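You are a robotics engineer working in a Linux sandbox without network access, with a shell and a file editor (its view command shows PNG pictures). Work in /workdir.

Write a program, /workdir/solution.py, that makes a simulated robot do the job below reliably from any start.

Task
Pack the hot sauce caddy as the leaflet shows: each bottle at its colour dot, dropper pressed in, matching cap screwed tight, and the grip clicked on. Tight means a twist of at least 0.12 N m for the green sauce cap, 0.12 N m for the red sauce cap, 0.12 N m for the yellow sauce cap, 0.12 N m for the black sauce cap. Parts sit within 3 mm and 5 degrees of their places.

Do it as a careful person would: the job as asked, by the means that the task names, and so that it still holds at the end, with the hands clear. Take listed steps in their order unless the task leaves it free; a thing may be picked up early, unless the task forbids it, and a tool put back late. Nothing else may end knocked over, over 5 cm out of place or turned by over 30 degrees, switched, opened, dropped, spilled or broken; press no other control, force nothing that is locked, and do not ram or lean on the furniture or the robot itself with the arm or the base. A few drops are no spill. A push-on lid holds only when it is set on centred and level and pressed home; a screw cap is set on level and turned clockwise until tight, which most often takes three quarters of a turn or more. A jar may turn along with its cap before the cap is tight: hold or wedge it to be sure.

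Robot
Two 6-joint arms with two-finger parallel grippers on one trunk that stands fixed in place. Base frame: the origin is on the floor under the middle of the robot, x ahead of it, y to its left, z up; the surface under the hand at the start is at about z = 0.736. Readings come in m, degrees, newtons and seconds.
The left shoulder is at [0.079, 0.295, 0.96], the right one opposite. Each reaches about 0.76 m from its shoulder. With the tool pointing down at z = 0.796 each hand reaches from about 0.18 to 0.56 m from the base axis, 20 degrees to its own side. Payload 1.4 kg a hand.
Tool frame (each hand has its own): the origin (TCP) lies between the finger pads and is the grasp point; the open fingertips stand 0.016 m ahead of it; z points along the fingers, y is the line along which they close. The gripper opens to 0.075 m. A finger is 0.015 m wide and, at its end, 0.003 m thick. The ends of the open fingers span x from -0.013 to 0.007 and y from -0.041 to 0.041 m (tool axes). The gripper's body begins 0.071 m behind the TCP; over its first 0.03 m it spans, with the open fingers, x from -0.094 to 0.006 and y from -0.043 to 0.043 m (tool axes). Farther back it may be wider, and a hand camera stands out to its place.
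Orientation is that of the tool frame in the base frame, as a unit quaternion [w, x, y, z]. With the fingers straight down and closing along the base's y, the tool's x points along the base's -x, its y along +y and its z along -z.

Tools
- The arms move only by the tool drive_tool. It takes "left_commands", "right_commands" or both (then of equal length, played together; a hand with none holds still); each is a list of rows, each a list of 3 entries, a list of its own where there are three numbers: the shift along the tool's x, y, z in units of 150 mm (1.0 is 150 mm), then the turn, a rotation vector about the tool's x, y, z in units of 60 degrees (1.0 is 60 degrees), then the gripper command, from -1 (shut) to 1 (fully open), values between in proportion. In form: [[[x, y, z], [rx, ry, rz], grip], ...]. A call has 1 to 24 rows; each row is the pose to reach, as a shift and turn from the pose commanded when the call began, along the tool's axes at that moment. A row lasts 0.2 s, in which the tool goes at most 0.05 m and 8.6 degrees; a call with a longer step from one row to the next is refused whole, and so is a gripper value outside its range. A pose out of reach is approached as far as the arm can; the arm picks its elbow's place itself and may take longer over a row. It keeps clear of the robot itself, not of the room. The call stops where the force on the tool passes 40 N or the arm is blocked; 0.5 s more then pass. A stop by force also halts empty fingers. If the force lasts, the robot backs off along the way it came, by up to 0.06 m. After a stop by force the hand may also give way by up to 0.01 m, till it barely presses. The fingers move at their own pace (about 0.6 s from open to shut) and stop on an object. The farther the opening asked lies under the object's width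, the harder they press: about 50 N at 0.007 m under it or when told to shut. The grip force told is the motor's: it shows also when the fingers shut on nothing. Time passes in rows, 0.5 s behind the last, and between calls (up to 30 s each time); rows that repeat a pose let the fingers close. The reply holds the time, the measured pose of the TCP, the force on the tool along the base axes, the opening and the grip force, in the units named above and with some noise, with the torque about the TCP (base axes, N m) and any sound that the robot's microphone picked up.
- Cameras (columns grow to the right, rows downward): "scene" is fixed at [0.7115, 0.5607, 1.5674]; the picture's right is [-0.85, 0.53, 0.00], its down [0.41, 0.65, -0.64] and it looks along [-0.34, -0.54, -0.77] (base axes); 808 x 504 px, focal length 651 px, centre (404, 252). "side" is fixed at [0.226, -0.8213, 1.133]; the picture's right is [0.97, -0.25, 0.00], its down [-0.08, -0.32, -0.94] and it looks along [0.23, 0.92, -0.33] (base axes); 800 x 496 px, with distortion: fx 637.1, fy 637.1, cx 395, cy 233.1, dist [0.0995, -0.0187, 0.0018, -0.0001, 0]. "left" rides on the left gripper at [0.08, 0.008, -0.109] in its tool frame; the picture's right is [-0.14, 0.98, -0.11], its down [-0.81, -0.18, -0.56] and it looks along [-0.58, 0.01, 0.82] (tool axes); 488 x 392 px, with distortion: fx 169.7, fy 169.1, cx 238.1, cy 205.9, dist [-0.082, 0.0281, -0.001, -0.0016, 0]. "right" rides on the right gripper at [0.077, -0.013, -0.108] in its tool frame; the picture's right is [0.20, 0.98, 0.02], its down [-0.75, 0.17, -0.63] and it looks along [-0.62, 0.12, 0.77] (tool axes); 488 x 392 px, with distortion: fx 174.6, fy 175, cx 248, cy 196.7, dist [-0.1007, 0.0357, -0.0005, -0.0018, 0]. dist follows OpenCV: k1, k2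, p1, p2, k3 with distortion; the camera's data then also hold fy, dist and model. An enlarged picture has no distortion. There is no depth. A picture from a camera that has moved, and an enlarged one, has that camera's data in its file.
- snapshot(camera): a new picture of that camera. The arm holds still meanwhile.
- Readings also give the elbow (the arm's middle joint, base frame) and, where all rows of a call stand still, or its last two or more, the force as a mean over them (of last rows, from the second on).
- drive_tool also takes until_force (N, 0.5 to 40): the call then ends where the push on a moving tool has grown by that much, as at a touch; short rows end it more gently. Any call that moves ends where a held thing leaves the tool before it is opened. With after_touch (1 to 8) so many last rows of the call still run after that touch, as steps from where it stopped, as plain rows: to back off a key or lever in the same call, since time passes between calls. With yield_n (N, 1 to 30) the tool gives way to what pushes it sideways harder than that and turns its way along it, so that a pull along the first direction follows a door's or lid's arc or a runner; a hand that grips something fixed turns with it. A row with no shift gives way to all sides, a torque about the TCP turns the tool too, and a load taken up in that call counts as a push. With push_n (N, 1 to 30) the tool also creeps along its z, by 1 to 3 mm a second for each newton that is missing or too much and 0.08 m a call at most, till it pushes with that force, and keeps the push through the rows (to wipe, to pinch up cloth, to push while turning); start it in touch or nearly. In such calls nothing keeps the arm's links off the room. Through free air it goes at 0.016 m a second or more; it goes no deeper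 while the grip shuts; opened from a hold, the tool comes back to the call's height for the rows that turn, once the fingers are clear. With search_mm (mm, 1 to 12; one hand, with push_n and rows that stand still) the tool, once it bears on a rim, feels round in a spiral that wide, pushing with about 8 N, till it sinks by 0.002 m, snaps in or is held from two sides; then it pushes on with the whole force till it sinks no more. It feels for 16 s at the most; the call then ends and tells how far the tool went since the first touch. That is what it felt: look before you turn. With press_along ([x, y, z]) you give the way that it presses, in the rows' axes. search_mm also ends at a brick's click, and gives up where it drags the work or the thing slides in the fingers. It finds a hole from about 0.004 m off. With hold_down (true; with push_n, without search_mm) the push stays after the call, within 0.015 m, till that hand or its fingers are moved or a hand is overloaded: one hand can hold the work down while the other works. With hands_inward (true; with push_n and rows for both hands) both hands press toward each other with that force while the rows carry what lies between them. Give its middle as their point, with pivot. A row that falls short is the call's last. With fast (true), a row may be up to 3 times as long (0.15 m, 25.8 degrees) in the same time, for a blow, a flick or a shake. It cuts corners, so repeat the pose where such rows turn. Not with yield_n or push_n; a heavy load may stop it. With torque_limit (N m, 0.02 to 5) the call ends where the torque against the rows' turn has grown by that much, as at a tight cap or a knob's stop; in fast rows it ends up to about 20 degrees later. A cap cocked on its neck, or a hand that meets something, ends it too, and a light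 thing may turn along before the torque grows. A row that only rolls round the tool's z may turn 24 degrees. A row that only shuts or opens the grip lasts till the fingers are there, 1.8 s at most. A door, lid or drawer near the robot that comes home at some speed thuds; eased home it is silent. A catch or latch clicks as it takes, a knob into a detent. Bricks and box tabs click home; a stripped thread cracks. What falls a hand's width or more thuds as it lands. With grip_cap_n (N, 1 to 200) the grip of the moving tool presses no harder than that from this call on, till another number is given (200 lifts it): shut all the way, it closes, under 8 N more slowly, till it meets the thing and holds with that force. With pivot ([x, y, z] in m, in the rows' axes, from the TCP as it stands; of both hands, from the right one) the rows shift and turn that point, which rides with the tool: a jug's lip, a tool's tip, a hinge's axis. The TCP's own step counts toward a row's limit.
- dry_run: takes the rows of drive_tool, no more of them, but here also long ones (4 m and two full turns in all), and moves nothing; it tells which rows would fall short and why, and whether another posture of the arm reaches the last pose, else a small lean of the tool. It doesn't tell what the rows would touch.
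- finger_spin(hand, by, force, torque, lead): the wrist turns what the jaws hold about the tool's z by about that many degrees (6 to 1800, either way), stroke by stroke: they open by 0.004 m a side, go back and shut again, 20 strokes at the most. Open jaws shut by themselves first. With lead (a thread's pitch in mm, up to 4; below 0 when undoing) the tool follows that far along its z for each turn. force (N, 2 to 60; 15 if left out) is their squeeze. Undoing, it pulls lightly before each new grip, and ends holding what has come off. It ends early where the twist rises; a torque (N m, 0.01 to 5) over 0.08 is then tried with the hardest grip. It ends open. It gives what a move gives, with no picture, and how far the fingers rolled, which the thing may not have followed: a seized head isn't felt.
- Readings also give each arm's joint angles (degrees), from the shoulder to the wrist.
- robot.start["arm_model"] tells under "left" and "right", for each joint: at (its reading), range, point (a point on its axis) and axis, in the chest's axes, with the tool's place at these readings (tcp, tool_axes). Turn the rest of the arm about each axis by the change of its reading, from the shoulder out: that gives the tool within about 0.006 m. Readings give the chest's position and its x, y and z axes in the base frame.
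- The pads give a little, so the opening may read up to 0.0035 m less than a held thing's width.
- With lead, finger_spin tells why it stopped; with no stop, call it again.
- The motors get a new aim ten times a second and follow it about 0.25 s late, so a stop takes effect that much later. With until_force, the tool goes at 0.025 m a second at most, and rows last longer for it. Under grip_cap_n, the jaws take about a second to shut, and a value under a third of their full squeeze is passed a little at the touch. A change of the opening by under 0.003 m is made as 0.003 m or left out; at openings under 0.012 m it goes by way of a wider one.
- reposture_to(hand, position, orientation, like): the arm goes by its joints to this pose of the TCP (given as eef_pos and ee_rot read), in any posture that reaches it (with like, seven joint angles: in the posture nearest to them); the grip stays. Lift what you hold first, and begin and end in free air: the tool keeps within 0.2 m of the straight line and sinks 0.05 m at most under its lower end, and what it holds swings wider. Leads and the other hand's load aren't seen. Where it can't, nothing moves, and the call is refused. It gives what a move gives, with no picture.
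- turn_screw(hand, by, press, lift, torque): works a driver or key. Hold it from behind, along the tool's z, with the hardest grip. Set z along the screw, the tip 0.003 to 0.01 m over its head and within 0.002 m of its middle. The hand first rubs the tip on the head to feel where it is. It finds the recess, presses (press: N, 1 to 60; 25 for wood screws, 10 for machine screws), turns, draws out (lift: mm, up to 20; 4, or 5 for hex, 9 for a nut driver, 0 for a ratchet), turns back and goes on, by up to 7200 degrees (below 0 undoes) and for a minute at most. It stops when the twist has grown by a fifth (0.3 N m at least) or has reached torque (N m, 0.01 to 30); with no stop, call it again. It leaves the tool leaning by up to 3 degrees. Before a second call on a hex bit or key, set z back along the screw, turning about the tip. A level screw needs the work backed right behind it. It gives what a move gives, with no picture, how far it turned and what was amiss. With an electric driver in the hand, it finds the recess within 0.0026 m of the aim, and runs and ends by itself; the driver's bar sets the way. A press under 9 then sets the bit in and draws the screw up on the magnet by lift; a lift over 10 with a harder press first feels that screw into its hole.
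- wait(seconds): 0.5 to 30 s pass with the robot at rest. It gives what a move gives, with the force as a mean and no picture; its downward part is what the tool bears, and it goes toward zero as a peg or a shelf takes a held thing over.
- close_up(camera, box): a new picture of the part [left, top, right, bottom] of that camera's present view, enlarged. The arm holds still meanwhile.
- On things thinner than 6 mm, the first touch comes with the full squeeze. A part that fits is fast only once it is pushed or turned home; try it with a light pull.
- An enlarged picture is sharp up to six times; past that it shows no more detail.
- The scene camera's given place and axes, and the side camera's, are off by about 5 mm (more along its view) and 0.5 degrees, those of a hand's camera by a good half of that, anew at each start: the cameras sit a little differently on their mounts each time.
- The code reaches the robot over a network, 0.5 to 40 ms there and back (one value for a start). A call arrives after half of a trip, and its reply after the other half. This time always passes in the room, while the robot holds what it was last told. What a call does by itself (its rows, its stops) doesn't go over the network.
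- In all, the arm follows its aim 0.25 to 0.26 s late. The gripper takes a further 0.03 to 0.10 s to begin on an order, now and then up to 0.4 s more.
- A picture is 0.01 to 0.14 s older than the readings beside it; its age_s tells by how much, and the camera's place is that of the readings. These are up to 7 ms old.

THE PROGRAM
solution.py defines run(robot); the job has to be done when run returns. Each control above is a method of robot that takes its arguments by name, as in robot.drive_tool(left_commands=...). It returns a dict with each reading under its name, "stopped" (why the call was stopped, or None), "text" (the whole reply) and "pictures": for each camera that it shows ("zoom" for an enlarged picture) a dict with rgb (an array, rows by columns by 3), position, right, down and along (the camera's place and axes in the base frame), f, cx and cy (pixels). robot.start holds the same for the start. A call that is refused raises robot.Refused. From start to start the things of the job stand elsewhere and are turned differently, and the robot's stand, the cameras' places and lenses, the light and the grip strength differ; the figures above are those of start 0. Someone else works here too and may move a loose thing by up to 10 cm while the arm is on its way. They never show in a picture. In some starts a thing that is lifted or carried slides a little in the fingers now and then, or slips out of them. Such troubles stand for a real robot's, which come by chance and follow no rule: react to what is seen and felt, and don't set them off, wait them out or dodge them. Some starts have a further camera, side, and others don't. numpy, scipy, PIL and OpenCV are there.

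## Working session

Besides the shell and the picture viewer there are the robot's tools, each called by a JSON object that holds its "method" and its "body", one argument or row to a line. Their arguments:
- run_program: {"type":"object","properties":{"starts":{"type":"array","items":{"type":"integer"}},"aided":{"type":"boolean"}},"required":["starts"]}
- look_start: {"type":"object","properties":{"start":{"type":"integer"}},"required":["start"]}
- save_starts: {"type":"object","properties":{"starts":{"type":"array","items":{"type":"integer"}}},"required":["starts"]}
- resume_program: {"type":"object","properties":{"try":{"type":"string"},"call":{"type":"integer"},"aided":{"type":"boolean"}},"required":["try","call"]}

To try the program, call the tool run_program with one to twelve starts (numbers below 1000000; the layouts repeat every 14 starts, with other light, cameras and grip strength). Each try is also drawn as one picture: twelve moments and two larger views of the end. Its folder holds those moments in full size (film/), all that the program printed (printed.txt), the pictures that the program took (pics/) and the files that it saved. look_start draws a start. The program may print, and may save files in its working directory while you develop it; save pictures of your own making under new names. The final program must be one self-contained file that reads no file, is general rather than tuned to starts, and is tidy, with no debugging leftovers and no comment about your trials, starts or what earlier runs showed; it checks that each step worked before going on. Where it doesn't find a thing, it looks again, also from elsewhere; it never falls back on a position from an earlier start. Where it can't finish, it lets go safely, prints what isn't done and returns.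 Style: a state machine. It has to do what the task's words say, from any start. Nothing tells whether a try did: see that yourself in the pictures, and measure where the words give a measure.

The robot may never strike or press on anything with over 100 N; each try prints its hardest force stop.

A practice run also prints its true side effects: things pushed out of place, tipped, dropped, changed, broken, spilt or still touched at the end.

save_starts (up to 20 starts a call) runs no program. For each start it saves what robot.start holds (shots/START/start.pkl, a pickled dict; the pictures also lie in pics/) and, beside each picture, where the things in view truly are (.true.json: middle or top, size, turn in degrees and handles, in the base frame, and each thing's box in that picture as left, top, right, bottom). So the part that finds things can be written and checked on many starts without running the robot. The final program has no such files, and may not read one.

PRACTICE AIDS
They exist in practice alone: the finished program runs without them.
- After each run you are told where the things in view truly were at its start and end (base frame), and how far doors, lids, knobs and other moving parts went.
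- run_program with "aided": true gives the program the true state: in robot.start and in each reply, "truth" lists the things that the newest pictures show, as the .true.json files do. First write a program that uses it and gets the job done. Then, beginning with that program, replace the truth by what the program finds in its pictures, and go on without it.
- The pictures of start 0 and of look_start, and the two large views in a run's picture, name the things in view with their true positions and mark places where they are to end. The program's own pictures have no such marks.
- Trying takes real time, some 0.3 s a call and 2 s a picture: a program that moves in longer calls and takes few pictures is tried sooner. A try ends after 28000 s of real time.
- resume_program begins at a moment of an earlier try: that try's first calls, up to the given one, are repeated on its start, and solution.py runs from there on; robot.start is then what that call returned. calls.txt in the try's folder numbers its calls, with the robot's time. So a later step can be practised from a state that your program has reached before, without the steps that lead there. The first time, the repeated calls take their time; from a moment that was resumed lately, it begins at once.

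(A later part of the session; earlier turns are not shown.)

```bash
cd /workdir && cat src/40_arm.py src/50_station.py
```

```text
# ---------------------------------------------------------------- arms

WIDEST = 0.075


class Trouble(Exception):
    """A step went wrong and has to be taken up afresh."""


class Arm:
    """One arm: its kinematics, the errors of its readings, and how it is driven.

    The arm is also the frame of its tool. Its errors are six joint offsets, a shift, the sag of
    four joints under gravity, and six small joint errors that fade as the arm moves on.
    """

    LOW = np.array([-147, -87, 17, -87.7, 3, -117.5]) * DEG
    HIGH = np.array([172, 117, 174, 87.7, 177, 117.5]) * DEG
    SPARE = np.array([1, 2, 12, 1.2, 1.5, 1.5]) * DEG
    STIFFNESS = np.array([80, 80, 80, 25, 15, 15])
    FRICTION = np.array([0.37, 1.12, 0.84, 0.62, 0.5, 0.5]) * DEG
    BACKLASH = np.array([0.135, 0.04, 0.01, 0.03, 0.07, 0.05]) * DEG
    JITTER = np.array([0.05, 0.05, 0.05, 0.08, 0.1, 0.08]) * DEG
    SCATTER = np.array([0.11, 0.16, 0.22, 0.17, 0.11, 0.11]) * DEG
    HAND = np.array([0.044, 0, 0.1662])

    def __init__(self, station, side):
        self.station, self.side, self.estimator = station, side, station.estimator
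        self.sign = -1 if side == "left" else 1
        self.base = np.array([0.06, -0.3 * self.sign, 0.96])
        self.slots = self.estimator.add(self, 19)
        self.errors = np.r_[np.zeros(9), np.array([1, 0.5, 3.3, 10]) * DEG, np.zeros(6)]
        self.estimator.reset(self.slots, np.r_[np.array([0.5, 0.6, 0.5, 2.8, 1.8, 1.8]) * DEG, [5 * MM] * 3,
                                               np.array([0.6, 1, 2.5, 15]) * DEG, self.JITTER])
        home = self.joints_for(pose(DOWN, (0.33, -0.18 * self.sign, 0.9)))
        self.slide = -self.jacobian(home)[:3] @ self.bending(home) * (np.arange(19) < 13)
        self.slide[:, 6:9] = np.eye(3)

        start = station.robot.start
        mount = inv(self.pose_in(start)) @ camera_pose(start["pictures"][side])
        self.mount = Frame(self.estimator, self, mount, spread(3.2, 4.5, 0.3, 0.3))
        self.fingers = [Body(finger_shape(u), self) for u in (-1, 1)]
        self.palm, self.stalk = Body(palm_shape(), self), Body(camera_shape(mount[:3, 3]), self)
        fine, coarse = (self.fingers[1].shape.cloud(spacing * MM) for spacing in (5, 13))
        self.finger_points = np.vstack([fine[fine[:, 2] > -0.02], coarse[coarse[:, 2] <= -0.02]])
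        self.palm_points = np.vstack([body.shape.cloud(22 * MM) for body in (self.palm, self.stalk)])

        self.held, self.opening, self.lost_aim = None, WIDEST, True
        self.push, self.sense, self.extra = np.zeros(6), np.zeros(6), np.zeros((2, 6))
        self.aim = self.q = self.joints_for(self.pose_in(start))
        self.read(start)

    # kinematics as the motors read them

    def forward(self, q):
        R = rot(2, self.sign * q[..., 0])
        p = self.base + R @ [0.02, 0, 0]
        for joint, link in ((1, [0, 0, 0.264]), (2, [-0.06, 0, 0.245]), (3, [0, 0, 0.074])):
            R = R @ rot(1, q[..., joint])
            p = p + R @ link
        R = R @ rot(0, self.sign * (q[..., 4] - np.pi / 2)) @ rot(2, self.sign * q[..., 5])
        return pose(R, p + R @ self.HAND)

    def joints_for(self, T):
        wrist = T[..., :3, 3] - T[..., :3, :3] @ self.HAND - self.base
        turn = heading(wrist)
        M = rot(2, -turn) @ T[..., :3, :3]
        pitch = np.arctan2(M[..., 0, 2], M[..., 2, 2]) % (2 * np.pi)
        out, up = norm(wrist[..., :2]) - 0.02 - 0.074 * np.sin(pitch), wrist[..., 2] - 0.074 * np.cos(pitch)
        upper, fore = 0.264, np.hypot(0.06, 0.245)
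        bend = np.arccos(np.clip((out ** 2 + up ** 2 - upper ** 2 - fore ** 2) / (2 * upper * fore), -1, 1))
        shoulder = np.arctan2(out, up) - np.arctan2(fore * np.sin(bend), upper + fore * np.cos(bend))
        elbow = bend + np.arctan2(0.06, 0.245)
        yaw, roll = -np.arcsin(np.clip(M[..., 1, 2], -1, 1)), np.arctan2(M[..., 1, 0], M[..., 1, 1])
        return np.stack([self.sign * turn, shoulder, elbow, pitch - shoulder - elbow,
                         self.sign * yaw + np.pi / 2, self.sign * roll], -1)

    def jacobian(self, q):
        T, moved = self.forward(q), self.forward(q + 1e-6 * np.eye(6))
        return np.hstack([moved[:, :3, 3] - T[:3, 3], to_rotvec(moved[:, :3, :3] @ T[:3, :3].T)]).T / 1e-6

    def levers(self, q, middle=(-0.04, 0, -0.14)):
        """The lever about each joint of the hand's weight, or of another that rides on the tool."""
        heights = self.forward(q[..., None, :] + 1e-6 * np.eye(7, 6))[..., 2, :] @ [*middle, 1]
        return (heights[..., 6:] - heights[..., :6]) / 1e-6

    def slack(self, q):
        """How far the joints are from their nearest limit."""
        return (np.minimum(q - self.LOW, self.HIGH - q) - self.SPARE).min(-1)

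    @staticmethod
    def sweep(a, b):
        """About how far the hand's farthest point travels between two sets of joints."""
        step = b - a
        return norm(np.r_[step * [0.45, 0.3, 0.25, 0.05, 0.2, 0.12], 0.2 * step[1:4].sum()])

    # the true pose

    def bending(self, q):
        return np.hstack([np.eye(6), np.zeros((6, 3)), np.diag(self.levers(q))[:, 1:5], np.eye(6)])

    def world(self):
        errors = self.errors + self.estimator.x[self.slots]
        if not np.array_equal(errors, self._errors):
            T = self.forward(self.q + self.bent @ errors - self.BACKLASH * self.sense)
            self._errors, self._world = errors, shifted(T, self.slide @ errors)
        return self._world

    def twist(self):
        M = np.zeros((6, len(self.estimator.x)))
        M[:, self.slots] = self._twist
        return M

    def absorb(self):
        self.errors = self.errors + self.estimator.x[self.slots]

    def offsets(self, q):
        """True joint angles less their readings."""
        return self.errors[:6] + self.errors[13:] + self.levers(q) * np.pad(self.errors[9:13], 1)

    def rough_solve(self, T):
        """The joint readings that put the tool truly at each pose, but for the backlash."""
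        q = self.joints_for(shifted(T, -self.slide @ self.errors))
        return q - self.offsets(q)

    def solve(self, T):
        q = self.rough_solve(T)
        step = q + self.BACKLASH * self.sense - self.q
        return q + self.BACKLASH * np.where(np.abs(step) > 0.02 * DEG, np.sign(step), self.sense)

    def predict(self, q):
        """About where the tool truly is at joint readings."""
        return shifted(self.forward(q + self.offsets(q)), self.slide @ self.errors)

    def exerting(self, force, at, torque=0.0):
        """The lead of the joints' aim that exerts a force at a point, and a torque."""
        moment = np.cross(at - self.world()[:3, 3], force) + torque
        return self.jacobian(self.q).T @ np.r_[force, moment] / self.STIFFNESS

    def hand_points(self, opening):
        finger = self.finger_points + [0, opening / 2, 0]
        return np.vstack([finger, finger * [1, -1, 1], self.palm_points])

    def points(self, opening):
        """Points on the hand, and on what it holds, in the tool's axes."""
        if not self.held:
            return self.hand_points(opening)
        load = apply(inv(self.world()) @ self.held.sized, self.held.kind.cloud)
        return np.vstack([self.hand_points(self.gap), load])

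    # readings and commands

    def pose_in(self, reply):
        R = Rotation.from_quat(np.roll(reply[self.side + "_ee_rot"], -1)).as_matrix()
        return pose(R, reply[self.side + "_eef_pos"])

    def read(self, reply):
        q, T = np.delete(reply[self.side + "_joint angles"], 2) * DEG, self.pose_in(reply)
        F = shifted(self.forward(q), reply["chest position"] - self.base * UP)
        weights = np.repeat([1 / 1.4e-4, 1 / 0.002], 3)
        J = self.jacobian(q)
        miss = np.r_[T[:3, 3] - F[:3, 3], to_rotvec(T[:3, :3] @ F[:3, :3].T)]
        q += np.linalg.solve(J.T * weights ** 2 @ J + np.eye(6) / (0.1 * DEG) ** 2, J.T @ (weights ** 2 * miss))
        keep = np.exp(-np.abs(q - self.q).sum() / (60 * DEG))
        self.errors[13:] *= keep
        self.estimator.fade(slice(self.slots.start + 13, self.slots.stop), keep, self.JITTER)
        self.sense = np.clip(self.sense + (q - self.q) / self.BACKLASH, -1, 1)
        self.q, self.bent, self._errors = q, self.bending(q), None
        J[:3] += cross_matrix(T[:3, 3]) @ J[3:]
        self._twist = J @ self.bent + np.pad(self.slide, ((0, 3), (0, 0)))
        self.gap = reply[self.side + "_finger_gap"]
        self.force = np.array(reply.get(self.side + "_mean force") or reply[self.side + "_force"])
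        for u, finger in zip((-1, 1), self.fingers):
            finger.offset = pose(p=(0, u * (self.gap + MM) / 2, 0))

    def send(self, aims, **options):
        """Plays rows of joint aims."""
        aims = np.clip(aims, self.LOW, self.HIGH)
        grip = float(np.clip(2 * self.opening / WIDEST - 1, -1, 1))
        rows = []
        for a, b in zip([self.aim, *aims], aims):
            step = inv(self.forward(a)) @ self.forward(b)
            count = int(max(norm(step[:3, 3]) / 0.045, norm(to_rotvec(step[:3, :3])) / (7.7 * DEG))) + 1
            rows += list(np.linspace(a, b, count + 1)[1:])
        for first in range(0, len(rows), 24):
            chunk = np.array(rows[first:first + 24])
            commands = [[(T[:3, 3] / 0.15).tolist(), (to_rotvec(T[:3, :3]) / (60 * DEG)).tolist(), grip]
                        for T in inv(self.forward(self.aim)) @ self.forward(chunk)]
            reply = self.station.call("drive_tool", **{self.side + "_commands": commands}, **options)
            self.aim = chunk[-1]
            if reply["stopped"]:
                self.aim, self.lost_aim = self.q, True
                raise Trouble(f"the {self.side} arm was stopped: {reply['stopped']}")

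    def regain_aim(self):
        """After a stop the commanded pose is unknown; an absolute move makes it known again."""
        self.aim = np.clip(self.q, self.LOW + DEG, self.HIGH - DEG)
        T = self.forward(self.aim)
        self.station.call("reposture_to", hand=self.side, position=T[:3, 3].tolist(),
                          orientation=np.roll(Rotation.from_matrix(T[:3, :3]).as_quat(), 1).tolist(),
                          like=np.insert(self.aim / DEG, 2, 0).tolist())
        self.lost_aim = False

    def lead(self, q, sense):
        """How far the aim has to lie ahead of joints that slide in the given sense, or stand."""
        width = self.FRICTION.copy()
        width[1] *= np.clip(self.levers(q)[1] / 0.35, 0.5, 1.6)
        lead = sense * width + (self.extra[0] * (1 - sense) + self.extra[1] * (1 + sense)) / 2
        if self.held:
            middle = apply(self.held.frame.T, [self.held.shape.centre * self.held.scale])[0]
            lead -= self.held.kind.weight * self.held.scale ** 3 * self.levers(q, middle) / self.STIFFNESS
        return lead

    def follow(self, path, push=np.zeros(6), shy=0.0, rest=2, free=False):
        """Takes the joints along a path, leading each by its friction; push is a further lead that presses.

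        After a move through free air, the leads are corrected by where the joints have stopped.
        """
        aims, start, anchor, sense = [], self.q, self.q, np.zeros(6)
        for q, ahead in zip(path, [*path[1:], path[-1]]):
            moving = np.abs(ahead - anchor) > 0.02 * DEG
            sense, anchor = np.where(moving, np.sign(ahead - anchor), sense), np.where(moving, ahead, anchor)
            aims.append(q + self.lead(q, sense) - shy * sense * self.SCATTER)
        ramp = np.linspace(self.push, push, len(aims) + 1)[1:]
        self.push = push
        self.send([*(aims + ramp), *[aims[-1] + push] * rest])
        if free:
            miss = np.clip(self.aim - self.q - self.lead(self.q, sense), -3 * self.SCATTER, 3 * self.SCATTER)
            stuck = np.abs(self.q - start) < 0.03 * DEG
            miss[stuck] = (sense * np.maximum(sense * miss, 1.2 * self.SCATTER))[stuck]
            self.extra = np.clip(self.extra + 0.4 * miss * [sense < 0, sense > 0], -0.9 * DEG, 0.9 * DEG)

    def settle(self, T, tolerance, points=0.02 * circle(4), lenient=UP * 0.5, tries=12):
        """Moves as few joints as will do until points that ride on the tool are where pose T puts them.

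        The longer the vector lenient, the less a miss along it counts. Gives the miss that is left.
        """
        weights = np.eye(3) - np.outer(lenient, lenient)
        for attempt in range(tries + 1):
            here = apply(self.world(), points)
            miss = (apply(T, points) - here) @ weights
            worst = norm(miss).max()
            trail = [*trail, worst / MM] if attempt else [worst / MM]  # DEV
            if worst < tolerance or attempt == tries:
                debug("  settle", np.array(trail)) if attempt else 0  # DEV
                return worst
            if worst > 3 * MM:
                self.follow(np.linspace(self.q, self.solve(T), 4)[1:], rest=1, free=True)
                continue
            J = self.jacobian(self.q).T[:, None]
            A = ((J[..., :3] + np.cross(J[..., 3:], here - self.world()[:3, 3])) @ weights).reshape(6, -1).T
            options = [(np.inf, (0,) * 6)]
            for used in list(itertools.product((0, 1), repeat=6))[1:]:
                B = A * used
                step = np.linalg.solve(B.T @ B + 0.03 ** 2 * np.eye(6), B.T @ miss.ravel())
                if self.slack(self.q + step) > min(self.slack(self.q), -0.3 * DEG) - 1e-6:
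                    left = np.sum((B @ step - miss.ravel()) ** 2) + 0.1 * np.sum((B * self.SCATTER) ** 2)
                    options.append((left, tuple(step)))
            step = np.array(min(options)[1])
            step += self.BACKLASH * (np.sign(step) - self.sense) * (step != 0)
            self.follow([self.q + step], shy=0.4, rest=1, free=True)


# ---------------------------------------------------------------- the robot and what it knows of the table

class Station:
    """The arms, the cameras and the estimate of where everything is."""

    def __init__(self, robot):
        self.robot, self.estimator = robot, Estimator()
        self.arms = [Arm(self, side) for side in ("left", "right")]
        self.cameras = {arm.side: Camera(robot, arm.side, arm.mount) for arm in self.arms}
        for name, picture in robot.start["pictures"].items():
            if name not in self.cameras:
                frame = Frame(self.estimator, None, camera_pose(picture), spread(7, 7, 0.5, 0.5))
                self.cameras[name] = Camera(robot, name, frame)
        self.table = Frame(self.estimator, None, pose(p=(0, 0, 0.738)), spread(0, 9, 0, 0))
        self.parts = []
        self.caddy, self.low, self.tall, self.grip = map(self.add, (CADDY, LOW_DIVIDER, TALL_DIVIDER, GRIP))
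        self.boards = [self.add(BOARD), self.add(PARTS_BOARD)]
        self.bottles = {colour: self.add(BOTTLE, colour) for colour in COLOURS}
        self.caps = {colour: self.add(CAP, colour) for colour in COLOURS}
        self.droppers = [self.add(DROPPER) for _ in COLOURS]

    def add(self, kind, colour=None):
        self.parts.append(Part(kind, Frame(self.estimator, self.table), colour))
        return self.parts[-1]

    @property
    def scale(self):
        return self.estimator.scale

    @property
    def level(self):
        return self.table.world()[2, 3]

    def call(self, control, **arguments):
        reply = getattr(self.robot, control)(**arguments)
        for arm in self.arms:
            arm.read(reply)
        return reply

    def known(self):
        return [part for part in self.parts if part.found]

    def blockers(self):
        return self.known() + [body for arm in self.arms for body in (*arm.fingers, arm.palm)]

    def attach(self, part, parent, sigma, T=None):
        """From now on the part moves with a parent frame."""
        part.frame.place(parent, inv(parent.world()) @ (part.pose if T is None else T), sigma)

    def fit(self, body, views, coarse, blockers):
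        """Pulls the estimate being tried to the edges in the views; gives their traces."""
        stages = [(2 * coarse + 3, (1.5 * coarse + 1, coarse + 0.5))] if coarse else []
        for reach, widths in stages + [(4, (1.8, 1.3, 1.3))]:
            traces = [t for t in (Trace(view, body, blockers) for view in views) if len(t.ids) >= 16]
            for trace in traces:
                trace.search(reach)
            for width in widths if traces else ():
                self.estimator.solve(*map(sum, zip(*(trace.equations(width) for trace in traces))))
        return traces

    def match(self, body, view, blockers):
        """The merit of the best fit of a body in one view, and the state that it leads to."""
        estimator, best = self.estimator, (0, None)
        trace = Trace(view, body, blockers)
        for guess, coarse in [(estimator.kept, 1)] + trace.guesses() if len(trace.ids) >= 16 else ():
            estimator.x = guess
            for fitted in self.fit(body, [view], coarse, blockers):
                merit = fitted.merit - 0.003 * estimator.surprise
                if merit > best[0]:
                    best = merit, estimator.outcome()
        estimator.x = estimator.kept
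        return best

    def locate(self, body, views, need=0.64, blockers=None):
        """Fits a body to all views that bear it out together, and tells how many do."""
        blockers, estimator = self.blockers() if blockers is None else blockers, self.estimator
        first = [t for t in (Trace(view, body, blockers) for view in views) if len(t.ids) >= 24 and t.share > 0.22]
        views = [t.view for t in sorted(first, key=lambda t: -t.share)]
        start, best = estimator.state(), (0, [], None)
        for lead in range(len(views)):
            merits, agreeing = [], []
            for view in views[lead:] + views[:lead]:
                merit, state = self.match(body, view, blockers)
                merits.append(merit)
                if merit >= need:
                    estimator.restore(state)
                    agreeing.append(view)
                elif not agreeing:
                    break
            total = np.maximum(np.subtract(merits, 0.5), 0).sum()
            if agreeing and total > best[0]:
                best = total, agreeing, estimator.x
            estimator.restore(start)
            if min(merits) > need + 0.1:
                break
        traces = []
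        if best[1]:
            estimator.x = best[2]
            traces = self.fit(body, best[1], 0, blockers)
        debug_fit(self, body, first, traces)  # DEV
        estimator.restore(estimator.outcome() if traces else start)
        estimator.commit()
        return len(traces)

    def doubt(self, body, camera):
        """The standard deviation of a body's place as a camera would see it."""
        M = body.frame.twist() - camera.frame.twist()
        M = M[:3] - cross_matrix(body.centre) @ M[3:]
        M = cross_matrix(unit(body.centre - camera.frame.world()[:3, 3])) @ M
        return np.sqrt(np.linalg.eigvalsh(M @ self.estimator.P @ M.T)[-1])

    def photograph(self, body, taken, cameras=None):
        """Close views of a body from every camera that can see it; views already taken are used again."""
        outline = apply(body.sized, body.shape.vertices)
        points = apply(body.sized, body.kind.cloud[::len(body.kind.cloud) // 40 + 1])
        views = []
        for camera in cameras or self.cameras.values():
            eye, pad = camera.frame.world()[:3, 3], 3 * self.doubt(body, camera) + 6 * MM
            box = camera.box_around(outline, pad)
            hidden = np.any([other.hides(points, eye, 0) for other in self.blockers() if other is not body], 0)
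            if box is None or hidden.mean() > 0.85:
                continue
            wanted = camera.f * camera.size[0] / (box[2] - box[0])
            fitting = [view for view in taken if view.frame is camera.frame and view.f > 0.7 * wanted
                       and view.inside(view.project(outline)[0], pad * view.f / norm(body.centre - eye)).all()]
            views.append(fitting[0] if fitting else camera.shoot(box))
        taken += views
        return views

    def look(self, *bodies):
        """Locates bodies near where they are thought to be; tells for each how many cameras saw it."""
        taken = []
        return [self.locate(body, self.photograph(body, taken)) for body in bodies]

    def calibrate_mount(self, arm):
        """Finds where a hand's camera truly sits from how it sees the fingers."""
        camera = self.cameras[arm.side]
        outline = Body(fingers_outline(arm.gap / MM), arm)
        view = camera.shoot(camera.box_around(apply(outline.pose, outline.shape.points), 0.012))
        return self.locate(outline, [view], blockers=())
```

```bash
cd /workdir && cat src/60_plan.py src/70_skills.py; cat solution.py loadsrc.py devlib.py m.py ed.py
```

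```text
# ---------------------------------------------------------------- planning

ROOMY, TAKING_GAP, LEAVING_GAP = 0.03, 0.016, 0.008


class Planner:
    """Chooses grasps and paths that the arms can reach and that touch nothing."""

    def __init__(self, station):
        self.station = station

    def obstacles(self, arm, ignore=()):
        return [part for part in self.station.known() if part is not arm.held and part not in ignore]

    def clearance(self, points, obstacles, pads=0.0):
        """For each set of points, the least room between them and the table or an obstacle."""
        room = np.minimum(points[..., 2] - self.station.level, 2 * ROOMY)
        for body in obstacles:
            sized = body.sized
            box = apply(sized, body.shape.vertices)
            low, high = box.min(0) - 1.4 * ROOMY, box.max(0) + 1.4 * ROOMY
            near = np.nonzero((points[..., 1] > low[1]) & (points[..., 1] < high[1]) & (points[..., 2] < high[2]))
            inside = ((points[near] > low) & (points[near] < high)).all(-1)
            near = tuple(index[inside] for index in near)
            for first in range(0, inside.sum(), 20000):
                some = tuple(index[first:first + 20000] for index in near)
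                room[some] = np.minimum(room[some], body.shape.distance(apply(inv(sized), points[some])))
        return np.minimum((room - pads).min(-1), ROOMY)

    def rate(self, arm, tools, opening, obstacles, lift, most=60):
        """The cost of having the hand at each pose and raising it from there; infinite where it can't be."""
        q = arm.rough_solve(np.stack([tools, shifted(tools, lift * UP)]))
        slack = arm.slack(q)
        cost = (0.012 / (np.maximum(slack, 0) + 0.012) * [[1.5], [0.7]]).sum(0) + 0.08 * q[0, :, 5] ** 2
        cost += 0.5 * np.maximum(0.9 - q[0, :, 2], 0) + 0.4 * (q[0, :, 4] - np.pi / 2) ** 2
        cost[slack.min(0) < 0] = np.inf
        cost[np.argsort(cost)[most:]] = np.inf
        able = np.isfinite(cost)
        points = arm.hand_points(opening)
        pads = np.interp(points[:, 2], (-0.06, 0), (5 * MM, 0))
        room = self.clearance(apply(tools[able], points), obstacles, pads)
        cost[able] += np.where(room > 0, 0.006 / (np.abs(room) + 0.002), np.inf)
        return cost

    def best_hold(self, arm, part, grasp, poses, gap, lift, ignore=(), leans=(0,)):
        """The cheapest way to have a grasp on a part at one of some poses: cost, index, tool in the part's axes."""
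        holds = np.concatenate([part.kind.turns @ grasp.tool(part.scale, lean * DEG) for lean in leans])
        tools = (np.asarray(poses)[:, None] @ holds).reshape(-1, 4, 4)
        cost = self.rate(arm, tools, grasp.width * part.scale + gap, self.obstacles(arm, ignore), lift)
        cost = cost.reshape(len(poses), -1) + np.repeat(np.abs(leans), len(part.kind.turns)) / 4
        index, hold = np.unravel_index(cost.argmin(), cost.shape)
        return cost.min(), index, holds[hold]

    def transfer(self, part, goals, rise, drop, leans=(0,)):
        """The arm and grasp that take a part from where it is to one of the goals, or None."""
        best = None
        for arm, grasp in itertools.product(self.station.arms, part.kind.grasps):
            if best and grasp.cost > best.cost:
                continue
            taking, _, hold = self.best_hold(arm, part, grasp, [part.pose], TAKING_GAP, rise, [part], leans)
            if np.isfinite(taking):
                leaving, index, _ = self.best_hold(arm, part, grasp, goals, LEAVING_GAP, drop, [part])
                cost = grasp.cost + taking + leaving
                if cost < (best.cost if best else np.inf):
                    best = SimpleNamespace(cost=cost, arm=arm, grasp=grasp, hold=hold, goal=goals[index])
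        return best

    def raised(self, arm, q, height):
        """Joints that hold the hand higher, and nearer where the arm's reach ends."""
        T = shifted(arm.forward(q), height * UP)
        inward = unit((arm.base - T[:3, 3]) * [1, 1, 0])
        options = arm.joints_for(shifted(T, np.arange(0, 0.2, 0.005)[:, None] * inward))
        return np.clip(options[np.argmax(options[:, 2] > min(q[2], arm.LOW[2] + arm.SPARE[2]))], arm.LOW + DEG, arm.HIGH - DEG)

    def route(self, arm, goal):
        """Joint waypoints to a goal along which the hand and its load keep clear of everything."""
        points, obstacles = arm.points(max(arm.opening, arm.gap)), self.obstacles(arm)
        obstacles += [body for other in self.station.arms if other is not arm
                      for body in (*other.fingers, other.palm, other.stalk)]
        ends = np.array([arm.q, goal])
        at_ends = apply(arm.predict(ends), points)
        room_at_ends = self.clearance(at_ends, obstacles)
        heights = (0, 0.03, 0.06, 0.1, 0.15, 0.21)
        starts, stops = ([self.raised(arm, q, h) if h else q for h in heights] for q in ends)
        over = [None, *(np.r_[ends[:, 0].mean(), np.array(q) * DEG, ends[:, 4:].mean(0)]
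                        for q in ((0, 80, 80), (-15, 85, 75)))]
        checked = {}

        def shortfall(a, b):
            key = a.tobytes(), b.tobytes()
            if key not in checked:
                along = apply(arm.predict(np.linspace(a, b, int(arm.sweep(a, b) / 0.02) + 2)), points)
                away = norm(along[:, None] - at_ends).min(-1)
                needed = np.minimum((room_at_ends - 2 * MM + 0.08 * away).min(1), 0.022)
                checked[key] = max((needed - self.clearance(along, obstacles)).max(), 0)
            return checked[key]

        options = [[q for q in (arm.q, a, middle, b, goal) if q is not None]
                   for middle in over for a in starts for b in stops]
        options.sort(key=lambda way: sum(arm.sweep(a, b) for a, b in zip(way, way[1:])))
        best = np.inf, None
        for way in options:
            worst = max(shortfall(a, b) for a, b in zip(way, way[1:]))
            if worst < best[0]:
                best = worst, way
            if worst == 0:
                break
        debug("route", arm.side, "short %.1f" % (best[0] / MM), room_at_ends / MM)  # DEV
        if best[0] > 0.016:
            raise Trouble(f"the {arm.side} arm has no free way")
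        return [b for a, b in zip(best[1], best[1][1:]) if arm.sweep(a, b) > 1e-4]


# ---------------------------------------------------------------- moving, taking and setting down

IN_HAND = np.array([1.5 * MM, 0.4 * MM, 1.5 * MM, 0.7 * DEG, 2.5 * DEG, 0.7 * DEG])


class Worker:
    """The skills that all steps share. One arm works while the other stands aside and watches."""

    def __init__(self, station):
        self.station, self.planner, self.arm = station, Planner(station), None

    def travel(self, arm, goal, pace=0.034):
        if arm.lost_aim:
            arm.regain_aim()
        path = [arm.q]
        for q in self.planner.route(arm, goal):
            share = np.linspace(0, 1, int(arm.sweep(path[-1], q) / pace) + 3)[1:, None]
            path += list(path[-1] + (q - path[-1]) * (share - np.sin(2 * np.pi * share) / 10))
        arm.follow(path)

    def stand_aside(self, arm):
        R = rot(2, 25 * DEG * arm.sign) @ DOWN @ rot(1, -55 * DEG)
        self.travel(arm, arm.joints_for(pose(R, (0.31, -0.4 * arm.sign, 1.07))))

    def engage(self, arm):
        if self.arm not in (None, arm):
            self.stand_aside(self.arm)
        self.arm = arm

    def glide(self, T, pace=0.012, **options):
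        """Moves the tool straight to a pose."""
        arm, start = self.arm, self.arm.world()
        turn, shift = to_rotvec(T[:3, :3] @ start[:3, :3].T), T[:3, 3] - start[:3, 3]
        shares = np.linspace(0, 1, int(max(norm(shift), 0.15 * norm(turn)) / pace) + 2)[1:]
        return arm.follow([arm.solve(pose(to_matrix(turn * s) @ start[:3, :3], start[:3, 3] + shift * s))
                           for s in shares], **options)

    def set_fingers(self, opening, force=200):
        self.arm.opening = min(opening, WIDEST)
        self.arm.send([self.arm.q + self.arm.lead(self.arm.q, 0) + self.arm.push] * 5, grip_cap_n=force)

    def look(self, *parts):
        return self.station.look(*parts)

    def approach(self, part, hold, width, height=0.045):
        """Brings the open hand over a part and makes sure that the part is still there."""
        arm = self.arm
        arm.opening = min(width + TAKING_GAP, WIDEST)
        self.travel(arm, self.planner.raised(arm, arm.solve(part.pose @ hold), height))
        part.frame.loosen(spread(2, 0.3, 0.2, 2))
        if not self.look(part)[0]:
            part.found = False
            raise Trouble(f"the {part} isn't where it was")

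    def take(self, part, plan, rise, force=200):
        self.engage(plan.arm)
        arm, width = self.arm, plan.grasp.width * part.scale
        self.approach(part, plan.hold, width)
        target = part.pose @ plan.hold
        self.glide(shifted(target, 0.025 * UP), 0.008, free=True)
        self.glide(target, 0.006, free=True)
        miss = arm.settle(target, 0.9 * MM, tries=6)
        self.set_fingers(0, force)
        debug("take", versus(self.station, part), "miss %.1f gap %.1f of %.1f" % (miss / MM, arm.gap / MM, width / MM))  # DEV
        if not -4.5 * MM < arm.gap - width < 3 * MM:
            raise Trouble(f"the fingers missed the {part}")
        T = inv(arm.world()) @ part.pose
        pinch, across = apply(plan.hold, [PAD])[0], unit(plan.hold[:3, 1] * [1, 1, 0])
        R = swing(T[:3, :3] @ across, [0, 1, 0]) @ T[:3, :3]
        T = pose(R, apply(T, [pinch])[0] * [1, 0, 1] - R @ pinch)
        self.station.attach(part, arm, IN_HAND, arm.world() @ T)
        arm.held = part
        self.glide(shifted(arm.world(), rise * UP), 0.006)
        self.look(part)
        debug("held", versus(self.station, part), to_rotvec(part.frame.T[:3, :3] @ R.T) / DEG, (part.frame.T - T)[:3, 3] / MM)  # DEV

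    def tool_for(self, goal):
        """The tool pose that puts the held part at a pose."""
        return goal @ inv(self.arm.held.frame.local())

    def best_turn(self, goal, drop):
        """The turn of the held part about its axis that suits the arm best at a goal."""
        arm, turns = self.arm, self.arm.held.kind.turns
        cost = self.planner.rate(arm, self.tool_for(goal @ turns), arm.gap + LEAVING_GAP,
                                 self.planner.obstacles(arm), drop)
        if not np.isfinite(cost.min()):
            raise Trouble(f"the {arm.held} can't be set down as it is held")
        return turns[cost.argmin()]

    def foot(self):
        """Points round the lower end of the held part, in the tool's axes."""
        part = self.arm.held
        x, y, _ = part.shape.vertices.max(0) * part.scale
        return apply(part.frame.local(), corners((-x, x), (-y, y), (0,)))

    def poise(self, entry, tolerance, tries=12):
        """Holds the part just off a pose, so that the shoulder alone can swing it down there."""
        arm, foot = self.arm, self.foot()
        q = arm.rough_solve(self.tool_for(entry))
        above = arm.predict(q - self.swing_down(2.5 * MM))
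        way = unit((apply(above, foot) - apply(arm.predict(q), foot)).mean(0))
        return arm.settle(above, tolerance, foot, 0.8 * way, tries)

    def swing_down(self, depth):
        return np.eye(6)[1] * depth / self.arm.levers(self.arm.q, self.foot().mean(0))[1]

    def line_up(self, base, seat, height, tolerance):
        """Holds the part over its seat on a base part, by sight. Gives the seat, turned as the part will sit."""
        arm, part = self.arm, self.arm.held
        seat = seat @ self.best_turn(base.pose @ seat, height)
        entry = shifted(seat, height * UP)
        self.travel(arm, self.planner.raised(arm, arm.solve(self.tool_for(base.pose @ entry)), 0.018))
        for attempt in range(4):
            part.frame.loosen(IN_HAND / (1 + 4 * attempt))
            base.frame.loosen(spread(1.5, 0.1, 0.05, 1) / (1 + 4 * attempt))
            if not all(self.look(base, part)):
                raise Trouble(f"the {part} or the {base} isn't where it was")
            miss = self.poise(base.pose @ entry, tolerance, 0)
            debug("line_up", "%.2f" % (miss / MM), versus(self.station, part), "||", versus(self.station, base))  # DEV
            if miss < 2 * tolerance:
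                break
            if not attempt:
                self.glide(self.tool_for(shifted(base.pose @ entry, 0.009 * UP)), 0.004, free=True)
            self.poise(base.pose @ entry, tolerance)
        return seat

    def offset(self, base, seat):
        """The pose of the held part in the axes of its seat."""
        return inv(base.pose @ seat) @ self.arm.held.pose

    def peck(self, base, seat, height, tolerance, tries=8):
        """Dips the held part at the opening of its seat, a little elsewhere each time, until it goes in."""
        arm = self.arm
        for attempt in range(tries):
            aside = tolerance * np.sqrt(max(attempt - 1, 0)) * rot(2, 2.4 * attempt)[:, 0]
            self.poise(base.pose @ shifted(seat, aside + height * UP), tolerance)
            for _ in range(2):
                over = self.offset(base, seat)[2, 3] - height
                arm.follow(np.linspace(arm.q, arm.q + self.swing_down(over + 4.5 * MM), 4)[1:])
                E = self.offset(base, seat)  # DEV
                debug("peck", attempt, E[:3, 3] / MM, "of %.1f" % (height / MM), to_rotvec(E[:3, :3]) / DEG, self.arm.force)  # DEV
                if self.offset(base, seat)[2, 3] < height - 2.5 * MM:
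                    return True
            arm.follow([arm.q - self.swing_down(3.5 * MM)])
        return False

    def pressing(self, force, torque=0.0):
        """The lead that makes the arm press down at the held part with a force, and twist it."""
        return self.arm.exerting(-force * UP, self.arm.held.centre, torque * UP)

    def release(self, parent, rise=0.04):
        arm, part = self.arm, self.arm.held
        arm.follow([arm.q] * 2, rest=0)
        self.station.attach(part, parent, spread(1.5, 1.5, 1.5, 1.5))
        arm.held = None
        self.set_fingers(arm.gap + LEAVING_GAP + 2 * MM)
        self.glide(shifted(arm.world(), 0.02 * UP), 0.007)
        arm.follow(np.linspace(arm.q, self.planner.raised(arm, arm.q, rise - 0.02), 3)[1:])
exec(open('/workdir/loadsrc.py').read())
def begin(robot):
    robot=Spy(robot); st=Station(robot); w=Worker(st); sc=seed(st,robot.start['truth'])
    for a in st.arms:
        a.opening=.04; w.stand_aside(a); st.calibrate_mount(a)
    st.look(*st.known())
    debug('scale',sc,st.scale,'level',st.level)
    return st,w
def move_caddy(st,w):
    c=st.caddy; goals=[pose(rot(2,y*DEG),(.39,0.045,st.level)) for y in(0,)]
    p=w.planner.transfer(c,goals,.015,.015); debug(p.arm.side,p.cost,p.grasp.point,p.grasp.slant/DEG)
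    w.take(c,p,.02); a=w.arm; G=p.goal@w.best_turn(p.goal,.015)
    w.travel(a,a.solve(w.tool_for(shifted(G,.02*UP)))); c.frame.loosen(spread(1,1,1,1)); w.look(c); G[2,3]=st.level; w.glide(w.tool_for(shifted(G,-.001*UP)),.006); w.release(st.table)
    st.attach(c,st.table,spread(3,0,0,3),G); w.look(c); debug(versus(st,c))
def insert(st,w,part,base,seat,depth,rise,tol=.45*MM,forces=(8,)):
    p=w.planner.transfer(part,[base.pose@seat],rise,depth+.004,(0,-6,6)); debug(part,p.arm.side,p.cost,p.grasp.point/MM,p.grasp.slant/DEG,p.grasp.width)
    w.take(part,p,rise); a=w.arm
    seat=w.line_up(base,seat,depth,tol)
    assert w.peck(base,seat,depth,tol)
    for h in(depth/2,0,-.003) if depth>.02 else ():
        w.glide(w.tool_for(shifted(base.pose@seat,h*UP)),.004); E=inv(base.pose@seat)@part.pose
        debug('h %.1f'%(h/MM),E[:3,3]/MM,to_rotvec(E[:3,:3])/DEG,a.force)
    for f in forces:
        a.follow([a.q]*3,w.pressing(f)); E=inv(base.pose@seat)@part.pose; debug('f',f,E[:3,3]/MM,to_rotvec(E[:3,:3])/DEG,a.force)
    w.release(base.frame); base.frame.loosen(spread(1.5,0.1,0.1,1)); w.look(base,part); E=inv(base.pose@seat)@part.pose; debug('end',E[:3,3]/MM,to_rotvec(E[:3,:3])/DEG,versus(st,part),versus(st,base))
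def run(robot):
  try:
    st,w=begin(robot); move_caddy(st,w); s=st.scale*MM
    insert(st,w,st.low,st.caddy,pose(rot(2,np.pi/2),(0,0,FLOOR*s)),(RIM-FLOOR)*s,.024)
    insert(st,w,st.tall,st.caddy,pose(p=(0,0,FLOOR*s)),(RIM-FLOOR)*s,.024)
    for c,cell in zip(COLOURS,CELLS): insert(st,w,st.bottles[c],st.caddy,pose(p=np.array([*cell,1])*(DOT_X,DOT_Y,FLOOR)*s),(RIM-FLOOR)*s,.015,.8*MM,())
    w.stand_aside(w.arm)
  except Exception: debug(traceback.format_exc()); print(traceback.format_exc()[-100:])
import glob
for _f in sorted(glob.glob('/workdir/src/*.py'))+['/workdir/devlib.py']: exec(compile(open(_f).read(),_f,'exec'))
# dev helpers executed after the sources
import sys,time,pickle,traceback
np.set_printoptions(precision=1,suppress=True,linewidth=200,floatmode='fixed')
DEV=SimpleNamespace(log=None,n=0,calls=0,truth=[],pics=True)
def debug(*a):
    if DEV.log is None: DEV.log=open('log.txt','w')
    print('[%d]'%DEV.calls,*a,file=DEV.log,flush=True)
def debug_fit(st,body,first,traces):
    e=st.estimator; x=e.x; out=[]; sur=e.surprise if traces else 0
    for t0 in first:
        view=t0.view; DEV.n+=1; cam=([k for k,c in st.cameras.items() if c.frame is view.frame] or['?'])[0]
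        rel=lambda:apply(inv(view.frame.world()),[body.centre])[0]; e.x=e.kept; a=rel(); e.x=x; d=norm(rel()-a)
        ok=[t for t in traces if t.view is view]; f=ok[0] if ok else Trace(view,body,st.blockers())
        if not ok:
            f.merit=0
            if len(f.ids): f.search(4); f.equations(1.3)
        out.append('#%d %s %s%.2f/%.1f d%.1f'%(DEV.n,cam[:2],'' if ok else '!',f.merit,t0.share,d/MM))
        if not DEV.pics: continue
        im=view.rgb.copy()
        for t,c in((t0,(255,0,255)),(f,(0,255,255))):
            for p in t.pixels: cv2.circle(im,tuple((p*16).astype(int)),8 if t is t0 else 14,c,-1,cv2.LINE_AA,4)
        lo=np.maximum(t0.pixels.min(0)-60,0).astype(int); hi=(t0.pixels.max(0)+60).astype(int); im=im[lo[1]:hi[1],lo[0]:hi[0]].copy()
        cv2.putText(im,'%d %.2f'%(DEV.n,f.merit),(3,14),0,.5,(255,255,0),1)
        os.makedirs('fits',exist_ok=True); cv2.imwrite('fits/%04d.jpg'%DEV.n,im[...,::-1],[1,90])
    debug('  fit',body if isinstance(body,Part) else 'other','x2 %.0f'%sur,' '.join(out))
class Spy:
    def __init__(s,robot): s.r=robot; s.start=robot.start; s.Refused=robot.Refused
    def __getattr__(s,n):
        def f(**k):
            r=getattr(s.r,n)(**k); DEV.calls+=1; DEV.last=r
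            if r.get('truth'): DEV.truth=r['truth']
            if r.get('stopped'): debug('STOPPED',r['stopped'])
            for l in r['text'].split('\n'):
                if n not in('close_up','snapshot') and not l.startswith(('time','left','right','chest','truth')): debug('TEXT',l[:200])
            return r
        return f
def true_pose(t,kind,scale):
    R=rot(2,t['yaw']*DEG)@rot(1,t['tilt']*DEG)
    return pose(R,t['centre']-R@(kind.shape.centre*scale))
def seed(st,truth,noise=3):
    scale=[t for t in truth if t['name']=='tall divider'][0]['size'][2]/.176; dr=iter(st.droppers)
    for t in truth:
        n=t['name']; w=n.split()
        p={'sauce caddy':st.caddy,'low divider':st.low,'tall divider':st.tall,'caddy grip':st.grip}.get(n) or (next(dr) if n=='dropper insert' else st.bottles[w[0]] if w[-1]=='bottle' else st.caps[w[0]] if w[-1]=='cap' else None)
        if p: st.attach(p,st.table,spread(noise,noise if p is not st.caddy else 0,.2,noise),true_pose(t,p.kind,scale)); p.found=True
        if p is st.caddy: st.table.T[2,3]=t['foot_top_z'][0]; p.frame.T[2,3]=0
    return scale
def show(p): T=p.pose; return '%s %s yaw %.1f tilt %.1f'%(p,p.centre/MM,heading(T[:3,0])/DEG,tilt_of(T)/DEG)
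def versus(st,p):
    c=[t for t in DEV.truth if t['name'].split()[-1] in (p.kind.name.split()[-1],'insert' if p.kind is DROPPER else '')]
    if not c: return show(p)
    t=min(c,key=lambda t:norm(t['centre']-p.centre)); return show(p)+' | true %s yaw %s tilt %s'%(np.array(t['centre'])/MM,t['yaw'],t['tilt'])
import sys,os
from dev_util import *
# m.py run cols width ids/files...
run,cols,w=sys.argv[1],int(sys.argv[2]),int(sys.argv[3]); ims=[]
d=(glob.glob(f'/workdir/runs/{run}') or [run])[0]
for f in sys.argv[4:]:
    i=rd(f'{d}/fits/{int(f):04d}.jpg' if f.isdigit() else f'{d}/{f}'); k=min(w/i.shape[1],.72*w/i.shape[0])
    ims.append(cv2.resize(i,None,fx=k,fy=k,interpolation=cv2.INTER_AREA if k<1 else cv2.INTER_CUBIC))
save('a.png',tile(ims,cols))
import glob
def sub(name,a,b,count=1):
    p=glob.glob(f'/workdir/src/*{name}*.py')[0] if '.' not in name else '/workdir/'+name
    s=open(p).read(); assert a in s,(name,a[:60]); open(p,'w').write(s.replace(a,b) if count==0 else s.replace(a,b,count))
def between(name,a,b,new):
    p=glob.glob(f'/workdir/src/*{name}*.py')[0] if '.' not in name else '/workdir/'+name
    s=open(p).read(); i=s.index(a); j=s.index(b,i+1) if b else len(s); open(p,'w').write(s[:i]+new+s[j:])
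```

```bash
cd /workdir && cat runs/017_start11/log.txt | cut -c1-230 | sed -n 18,90p; ls runs/017_start11/film; cat dev_util.py
```

```text
[46]   fit dropper x2 2 #49 le 0.86/1.0 d0.5 #50 ri 0.86/0.4 d0.7 #51 sc 0.93/1.0 d0.7 #52 si 0.95/0.8 d0.5
[50]   fit dropper x2 3 #53 le 0.70/1.0 d3.8 #54 ri !0.40/0.8 d3.8 #55 sc 0.73/1.0 d3.5 #56 si !0.44/1.0 d3.8
[54]   fit dropper x2 2 #57 le 0.86/1.0 d1.5 #58 ri 0.97/1.0 d1.5 #59 sc 0.91/1.0 d1.3 #60 si 0.99/1.0 d1.5
[54] scale 0.9886363636363636 0.986800689941318 level 0.7450321163667067
[54] left 0.7767679450083937 [-0.0  0.1  0.0] 10.0
[54] route left short 0.0 [30.0 15.3]
[60]   fit caddy x2 10 #61 le 0.90/0.9 d3.1 #62 ri 0.96/1.0 d1.0 #63 sc 0.97/1.0 d1.6 #64 si 0.92/1.0 d1.5
[63]   settle [2.0 0.8]
[64] take caddy [451.9  42.8 772.2] yaw -5.3 tilt 0.1 | true [452.0  43.0 771.0] yaw -5.0 tilt 0 miss 0.8 gap 7.5 of 7.8
[69]   fit caddy x2 6 #65 le 0.89/0.7 d0.5 #66 ri 0.94/0.9 d0.6 #67 sc 0.91/0.9 d0.5 #68 si 0.80/0.9 d0.6
[69] held caddy [450.3  43.7 790.4] yaw -5.2 tilt 0.5 | true [450.0  44.0 789.0] yaw -5.0 tilt 1 [-0.1 -0.1 -0.0] [-0.5  0.0 -0.1]
[69] route left short 0.0 [17.8 19.7]
[74]   fit caddy x2 2 #69 le 0.90/0.7 d0.2 #70 ri 0.93/0.9 d0.4 #71 sc 0.92/0.9 d0.2 #72 si 0.95/0.9 d0.5
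[83]   fit caddy x2 4 #73 le 0.94/0.9 d1.5 #74 ri 0.97/1.0 d1.4 #75 sc 0.95/1.0 d1.4 #76 si 0.97/1.0 d1.4
[83] caddy [390.6  46.2 772.8] yaw 0.2 tilt 0.0 | true [390.0  47.0 771.0] yaw 0.0 tilt 0
[83] low divider right 4.487869990825779 [-30.0   0.0  30.0] 10.0 0.005900000000000001
[83] route left short 0.0 [ 9.3 30.0]
[85] route right short 0.0 [30.0  0.9]
[91]   fit low divider x2 5 #77 le 0.84/0.9 d1.0 #78 ri 0.90/1.0 d6.2 #79 sc 0.69/0.6 d0.7 #80 si 0.82/1.0 d0.7
[95]   settle [1.5 1.1 0.7]
[96] take low divider [ 486.1 -155.8  777.7] yaw 100.5 tilt 0.1 | true [ 486.0 -156.0  777.0] yaw 101.0 tilt 5 miss 0.7 gap 5.1 of 5.8
[101]   fit low divider x2 6 #81 le 0.89/0.6 d1.0 #82 ri 0.85/0.4 d0.5 #83 sc 0.78/0.4 d0.9 #84 si 0.94/0.8 d0.9
[101] held low divider [ 483.9 -155.7  799.2] yaw 101.0 tilt 4.9 | true [ 484.0 -156.0  798.0] yaw 101.0 tilt 5 [ 0.2  0.1 -0.9] [-0.0  0.4 -0.1]
[101] route right short 0.0 [ 8.3 18.1]
[107]   fit caddy x2 45 #85 le 0.96/0.9 d0.6 #86 ri 0.97/0.9 d6.9 #87 sc 0.95/0.8 d0.6 #88 si 0.96/0.9 d0.6
[111]   fit low divider x2 3 #89 le 0.88/0.8 d2.0 #90 ri 0.85/0.4 d1.8 #91 sc 0.91/0.5 d1.9 #92 si 0.92/0.7 d1.9
[111] line_up 9.32 low divider [394.1  42.3 835.9] yaw -89.9 tilt 2.1 | true [394.0  43.0 834.0] yaw -90.0 tilt 2 || caddy [390.4  46.4 773.1] yaw 0.2 tilt 0.0 | true [390.0  47.0 771.0] yaw 0.0 tilt 0
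[113]   settle [3.0 0.3]
[117]   fit caddy x2 9 #93 le 0.95/0.9 d0.3 #94 ri 0.97/0.8 d1.0 #95 sc 0.92/0.8 d0.4 #96 si 0.96/0.9 d0.3
[121]   fit low divider x2 2 #97 le 0.92/0.8 d0.4 #98 ri 0.83/0.4 d0.3 #99 sc 0.87/0.5 d0.3 #100 si 0.89/0.7 d0.3
[121] line_up 0.50 low divider [390.9  46.3 824.7] yaw -89.9 tilt 0.2 | true [390.0  47.0 823.0] yaw -90.0 tilt 0 || caddy [390.5  46.4 773.3] yaw 0.2 tilt 0.0 | true [390.0  47.0 771.0] yaw 0.0 tilt 0
[124]   settle [0.5 0.5 0.5 0.4]
[125] peck 0 [ 1.3 -1.2 41.4] of 46.9 [-0.4 -0.4  0.1] [-1.4 -1.7  0.2]
[126] h 23.4 [ 0.4 -0.5 23.1] [-0.1 -0.1  0.1] [ 0.2 -0.2  1.3]
[127] h 0.0 [ 0.6 -0.9 -1.0] [-0.3 -0.2 -0.0] [0.2 0.5 1.2]
[128] h -3.0 [ 0.4 -0.6 -0.9] [-0.2 -0.2 -0.0] [1.6 1.2 3.1]
[129] f 8 [ 0.8 -1.1 -1.7] [-0.3 -0.2 -0.0] [0.5 0.0 4.1]
[137]   fit caddy x2 5 #101 le 0.93/0.9 d1.0 #102 ri 0.96/0.8 d0.9 #103 sc 0.88/0.7 d1.0 #104 si 0.95/0.9 d1.1
[138]   fit low divider x2 2 #105 le 0.93/0.5 d1.6 #106 ri 0.96/0.7 d1.6 #107 sc 0.90/0.4 d1.5 #108 si 0.93/0.5 d1.5
[138] end [-0.2  0.3 -0.1] [-0.1 -0.0  0.1] low divider [390.0  45.9 775.7] yaw -89.7 tilt 0.1 | true [390.0  46.0 773.0] yaw -90.0 tilt 0 caddy [389.7  45.8 773.3] yaw 0.3 tilt 0.1 | true [389.0  46.0 771.0] yaw 0.0 tilt 0
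[138] tall divider right 1.2148184023337927 [  0.0   0.0 159.9] 20.0 0.049600000000000005
[138] route right short 0.0 [16.0 22.0]
[143]   fit tall divider x2 0 #109 le !0.20/1.0 d0.0 #110 ri !0.09/1.0 d0.0 #111 sc !0.18/0.7 d0.0 #112 si !0.18/1.0 d0.0
[143] Traceback (most recent call last):
  File "solution.py", line 30, in run
    insert(st,w,st.tall,st.caddy,pose(p=(0,0,FLOOR*s)),(RIM-FLOOR)*s,.024)
    ~~~~~~^^^^^^^^^^^^^^^^^^^^^^^^^^^^^^^^^^^^^^^^^^^^^^^^^^^^^^^^^^^^^^^^
  File "solution.py", line 17, in insert
    w.take(part,p,rise); a=w.arm
    ~~~~~~^^^^^^^^^^^^^
  File "/workdir/src/70_skills.py", line 60, in take
    self.approach(part, plan.hold, width)
    ~~~~~~~~~~~~~^^^^^^^^^^^^^^^^^^^^^^^^
  File "/workdir/src/70_skills.py", line 55, in approach
    raise Trouble(f"the {part} isn't where it was")
<run_path>.Trouble: the tall divider isn't where it was

00_0s.png
01_10s.png
02_21s.png
03_32s.png
04_39s.png
05_52s.png
06_58s.png
07_69s.png
08_75s.png
09_85s.png
10_91s.png
11_98s.png
import pickle, json, glob, numpy as np, cv2
def load(s): return pickle.load(open(f'/workdir/shots/{s}/start.pkl','rb'))
def truth(s):
    out={}
    for f in glob.glob(f'/workdir/shots/{s}/pics/*.true.json'):
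        for t in json.load(open(f))['things']:
            out[(t['name'],tuple(t['centre']))]=t
    return sorted(out.values(),key=lambda t:t['name'])
def save(n,im): cv2.imwrite('/workdir/tmp/'+n,im[...,::-1] if im.ndim==3 else im)
def tile(ims,cols,size=None):
    if size: ims=[cv2.resize(i,size,interpolation=cv2.INTER_AREA) for i in ims]
    h=max(i.shape[0] for i in ims);w=max(i.shape[1] for i in ims)
    rows=(len(ims)+cols-1)//cols
    o=np.zeros((rows*h,cols*w,3),np.uint8)
    for k,i in enumerate(ims):
        if i.ndim==2: i=np.dstack([i]*3)
        o[k//cols*h:k//cols*h+i.shape[0],k%cols*w:k%cols*w+i.shape[1]]=i
    return o
def rd(f): return cv2.imread(f)[...,::-1].copy()
def proj(p,X):
    d=np.asarray(X,float)-np.array(p['position']); z=d@np.array(p['along'])
    x=d@np.array(p['right'])/z; y=d@np.array(p['down'])/z
    if 'dist' in p:
        k1,k2,p1,p2,k3=p['dist']; r=x*x+y*y; g=1+k1*r+k2*r*r+k3*r**3
        x,y=x*g+2*p1*x*y+p2*(r+2*x*x), y*g+p1*(r+2*y*y)+2*p2*x*y
    return np.stack([p['f']*x+p['cx'],p.get('fy',p['f'])*y+p['cy']],-1)
def ortho(p,z,x=(0.15,0.85),y=(-0.6,0.65),res=0.002):
    X,Y=np.meshgrid(np.arange(x[1],x[0],-res),np.arange(y[1],y[0],-res),indexing='ij')
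    uv=proj(p,np.stack([X,Y,0*X+z],-1)).astype(np.float32)-0.5
    return cv2.remap(p['rgb'],uv[...,0],uv[...,1],cv2.INTER_LINEAR)
def rect(p,o,ex_,ey_,ur,vr,ppm,sc=1,step=10):
    U,V=np.meshgrid(np.arange(ur[0],ur[1],1/ppm),np.arange(vr[1],vr[0],-1/ppm))
    X=np.array(o)+sc*1e-3*(U[...,None]*ex_+V[...,None]*np.array(ey_))
    uv=proj(p,X).astype(np.float32)-0.5
    im=cv2.remap(p['rgb'],uv[...,0],uv[...,1],cv2.INTER_CUBIC)
    im=(255*(im/255)**.7).astype(np.uint8); g=im.copy()
    for u in range(-300,300,step):
        x=int((u-ur[0])*ppm); cv2.line(g,(x,0),(x,2000),(0,255,255),1); y=int((vr[1]-u)*ppm); cv2.line(g,(0,y),(2000,y),(0,255,255),1)
    im=cv2.addWeighted(im,.75,g,.25,0)
    for u in range(-300,300,step):
        cv2.putText(im,str(u),(int((u-ur[0])*ppm)-6,10),0,.33,(0,0,255)); cv2.putText(im,str(u),(0,int((vr[1]-u)*ppm)+3),0,.33,(0,0,255))
    return im
```

View /workdir/runs/017_start11/film.png

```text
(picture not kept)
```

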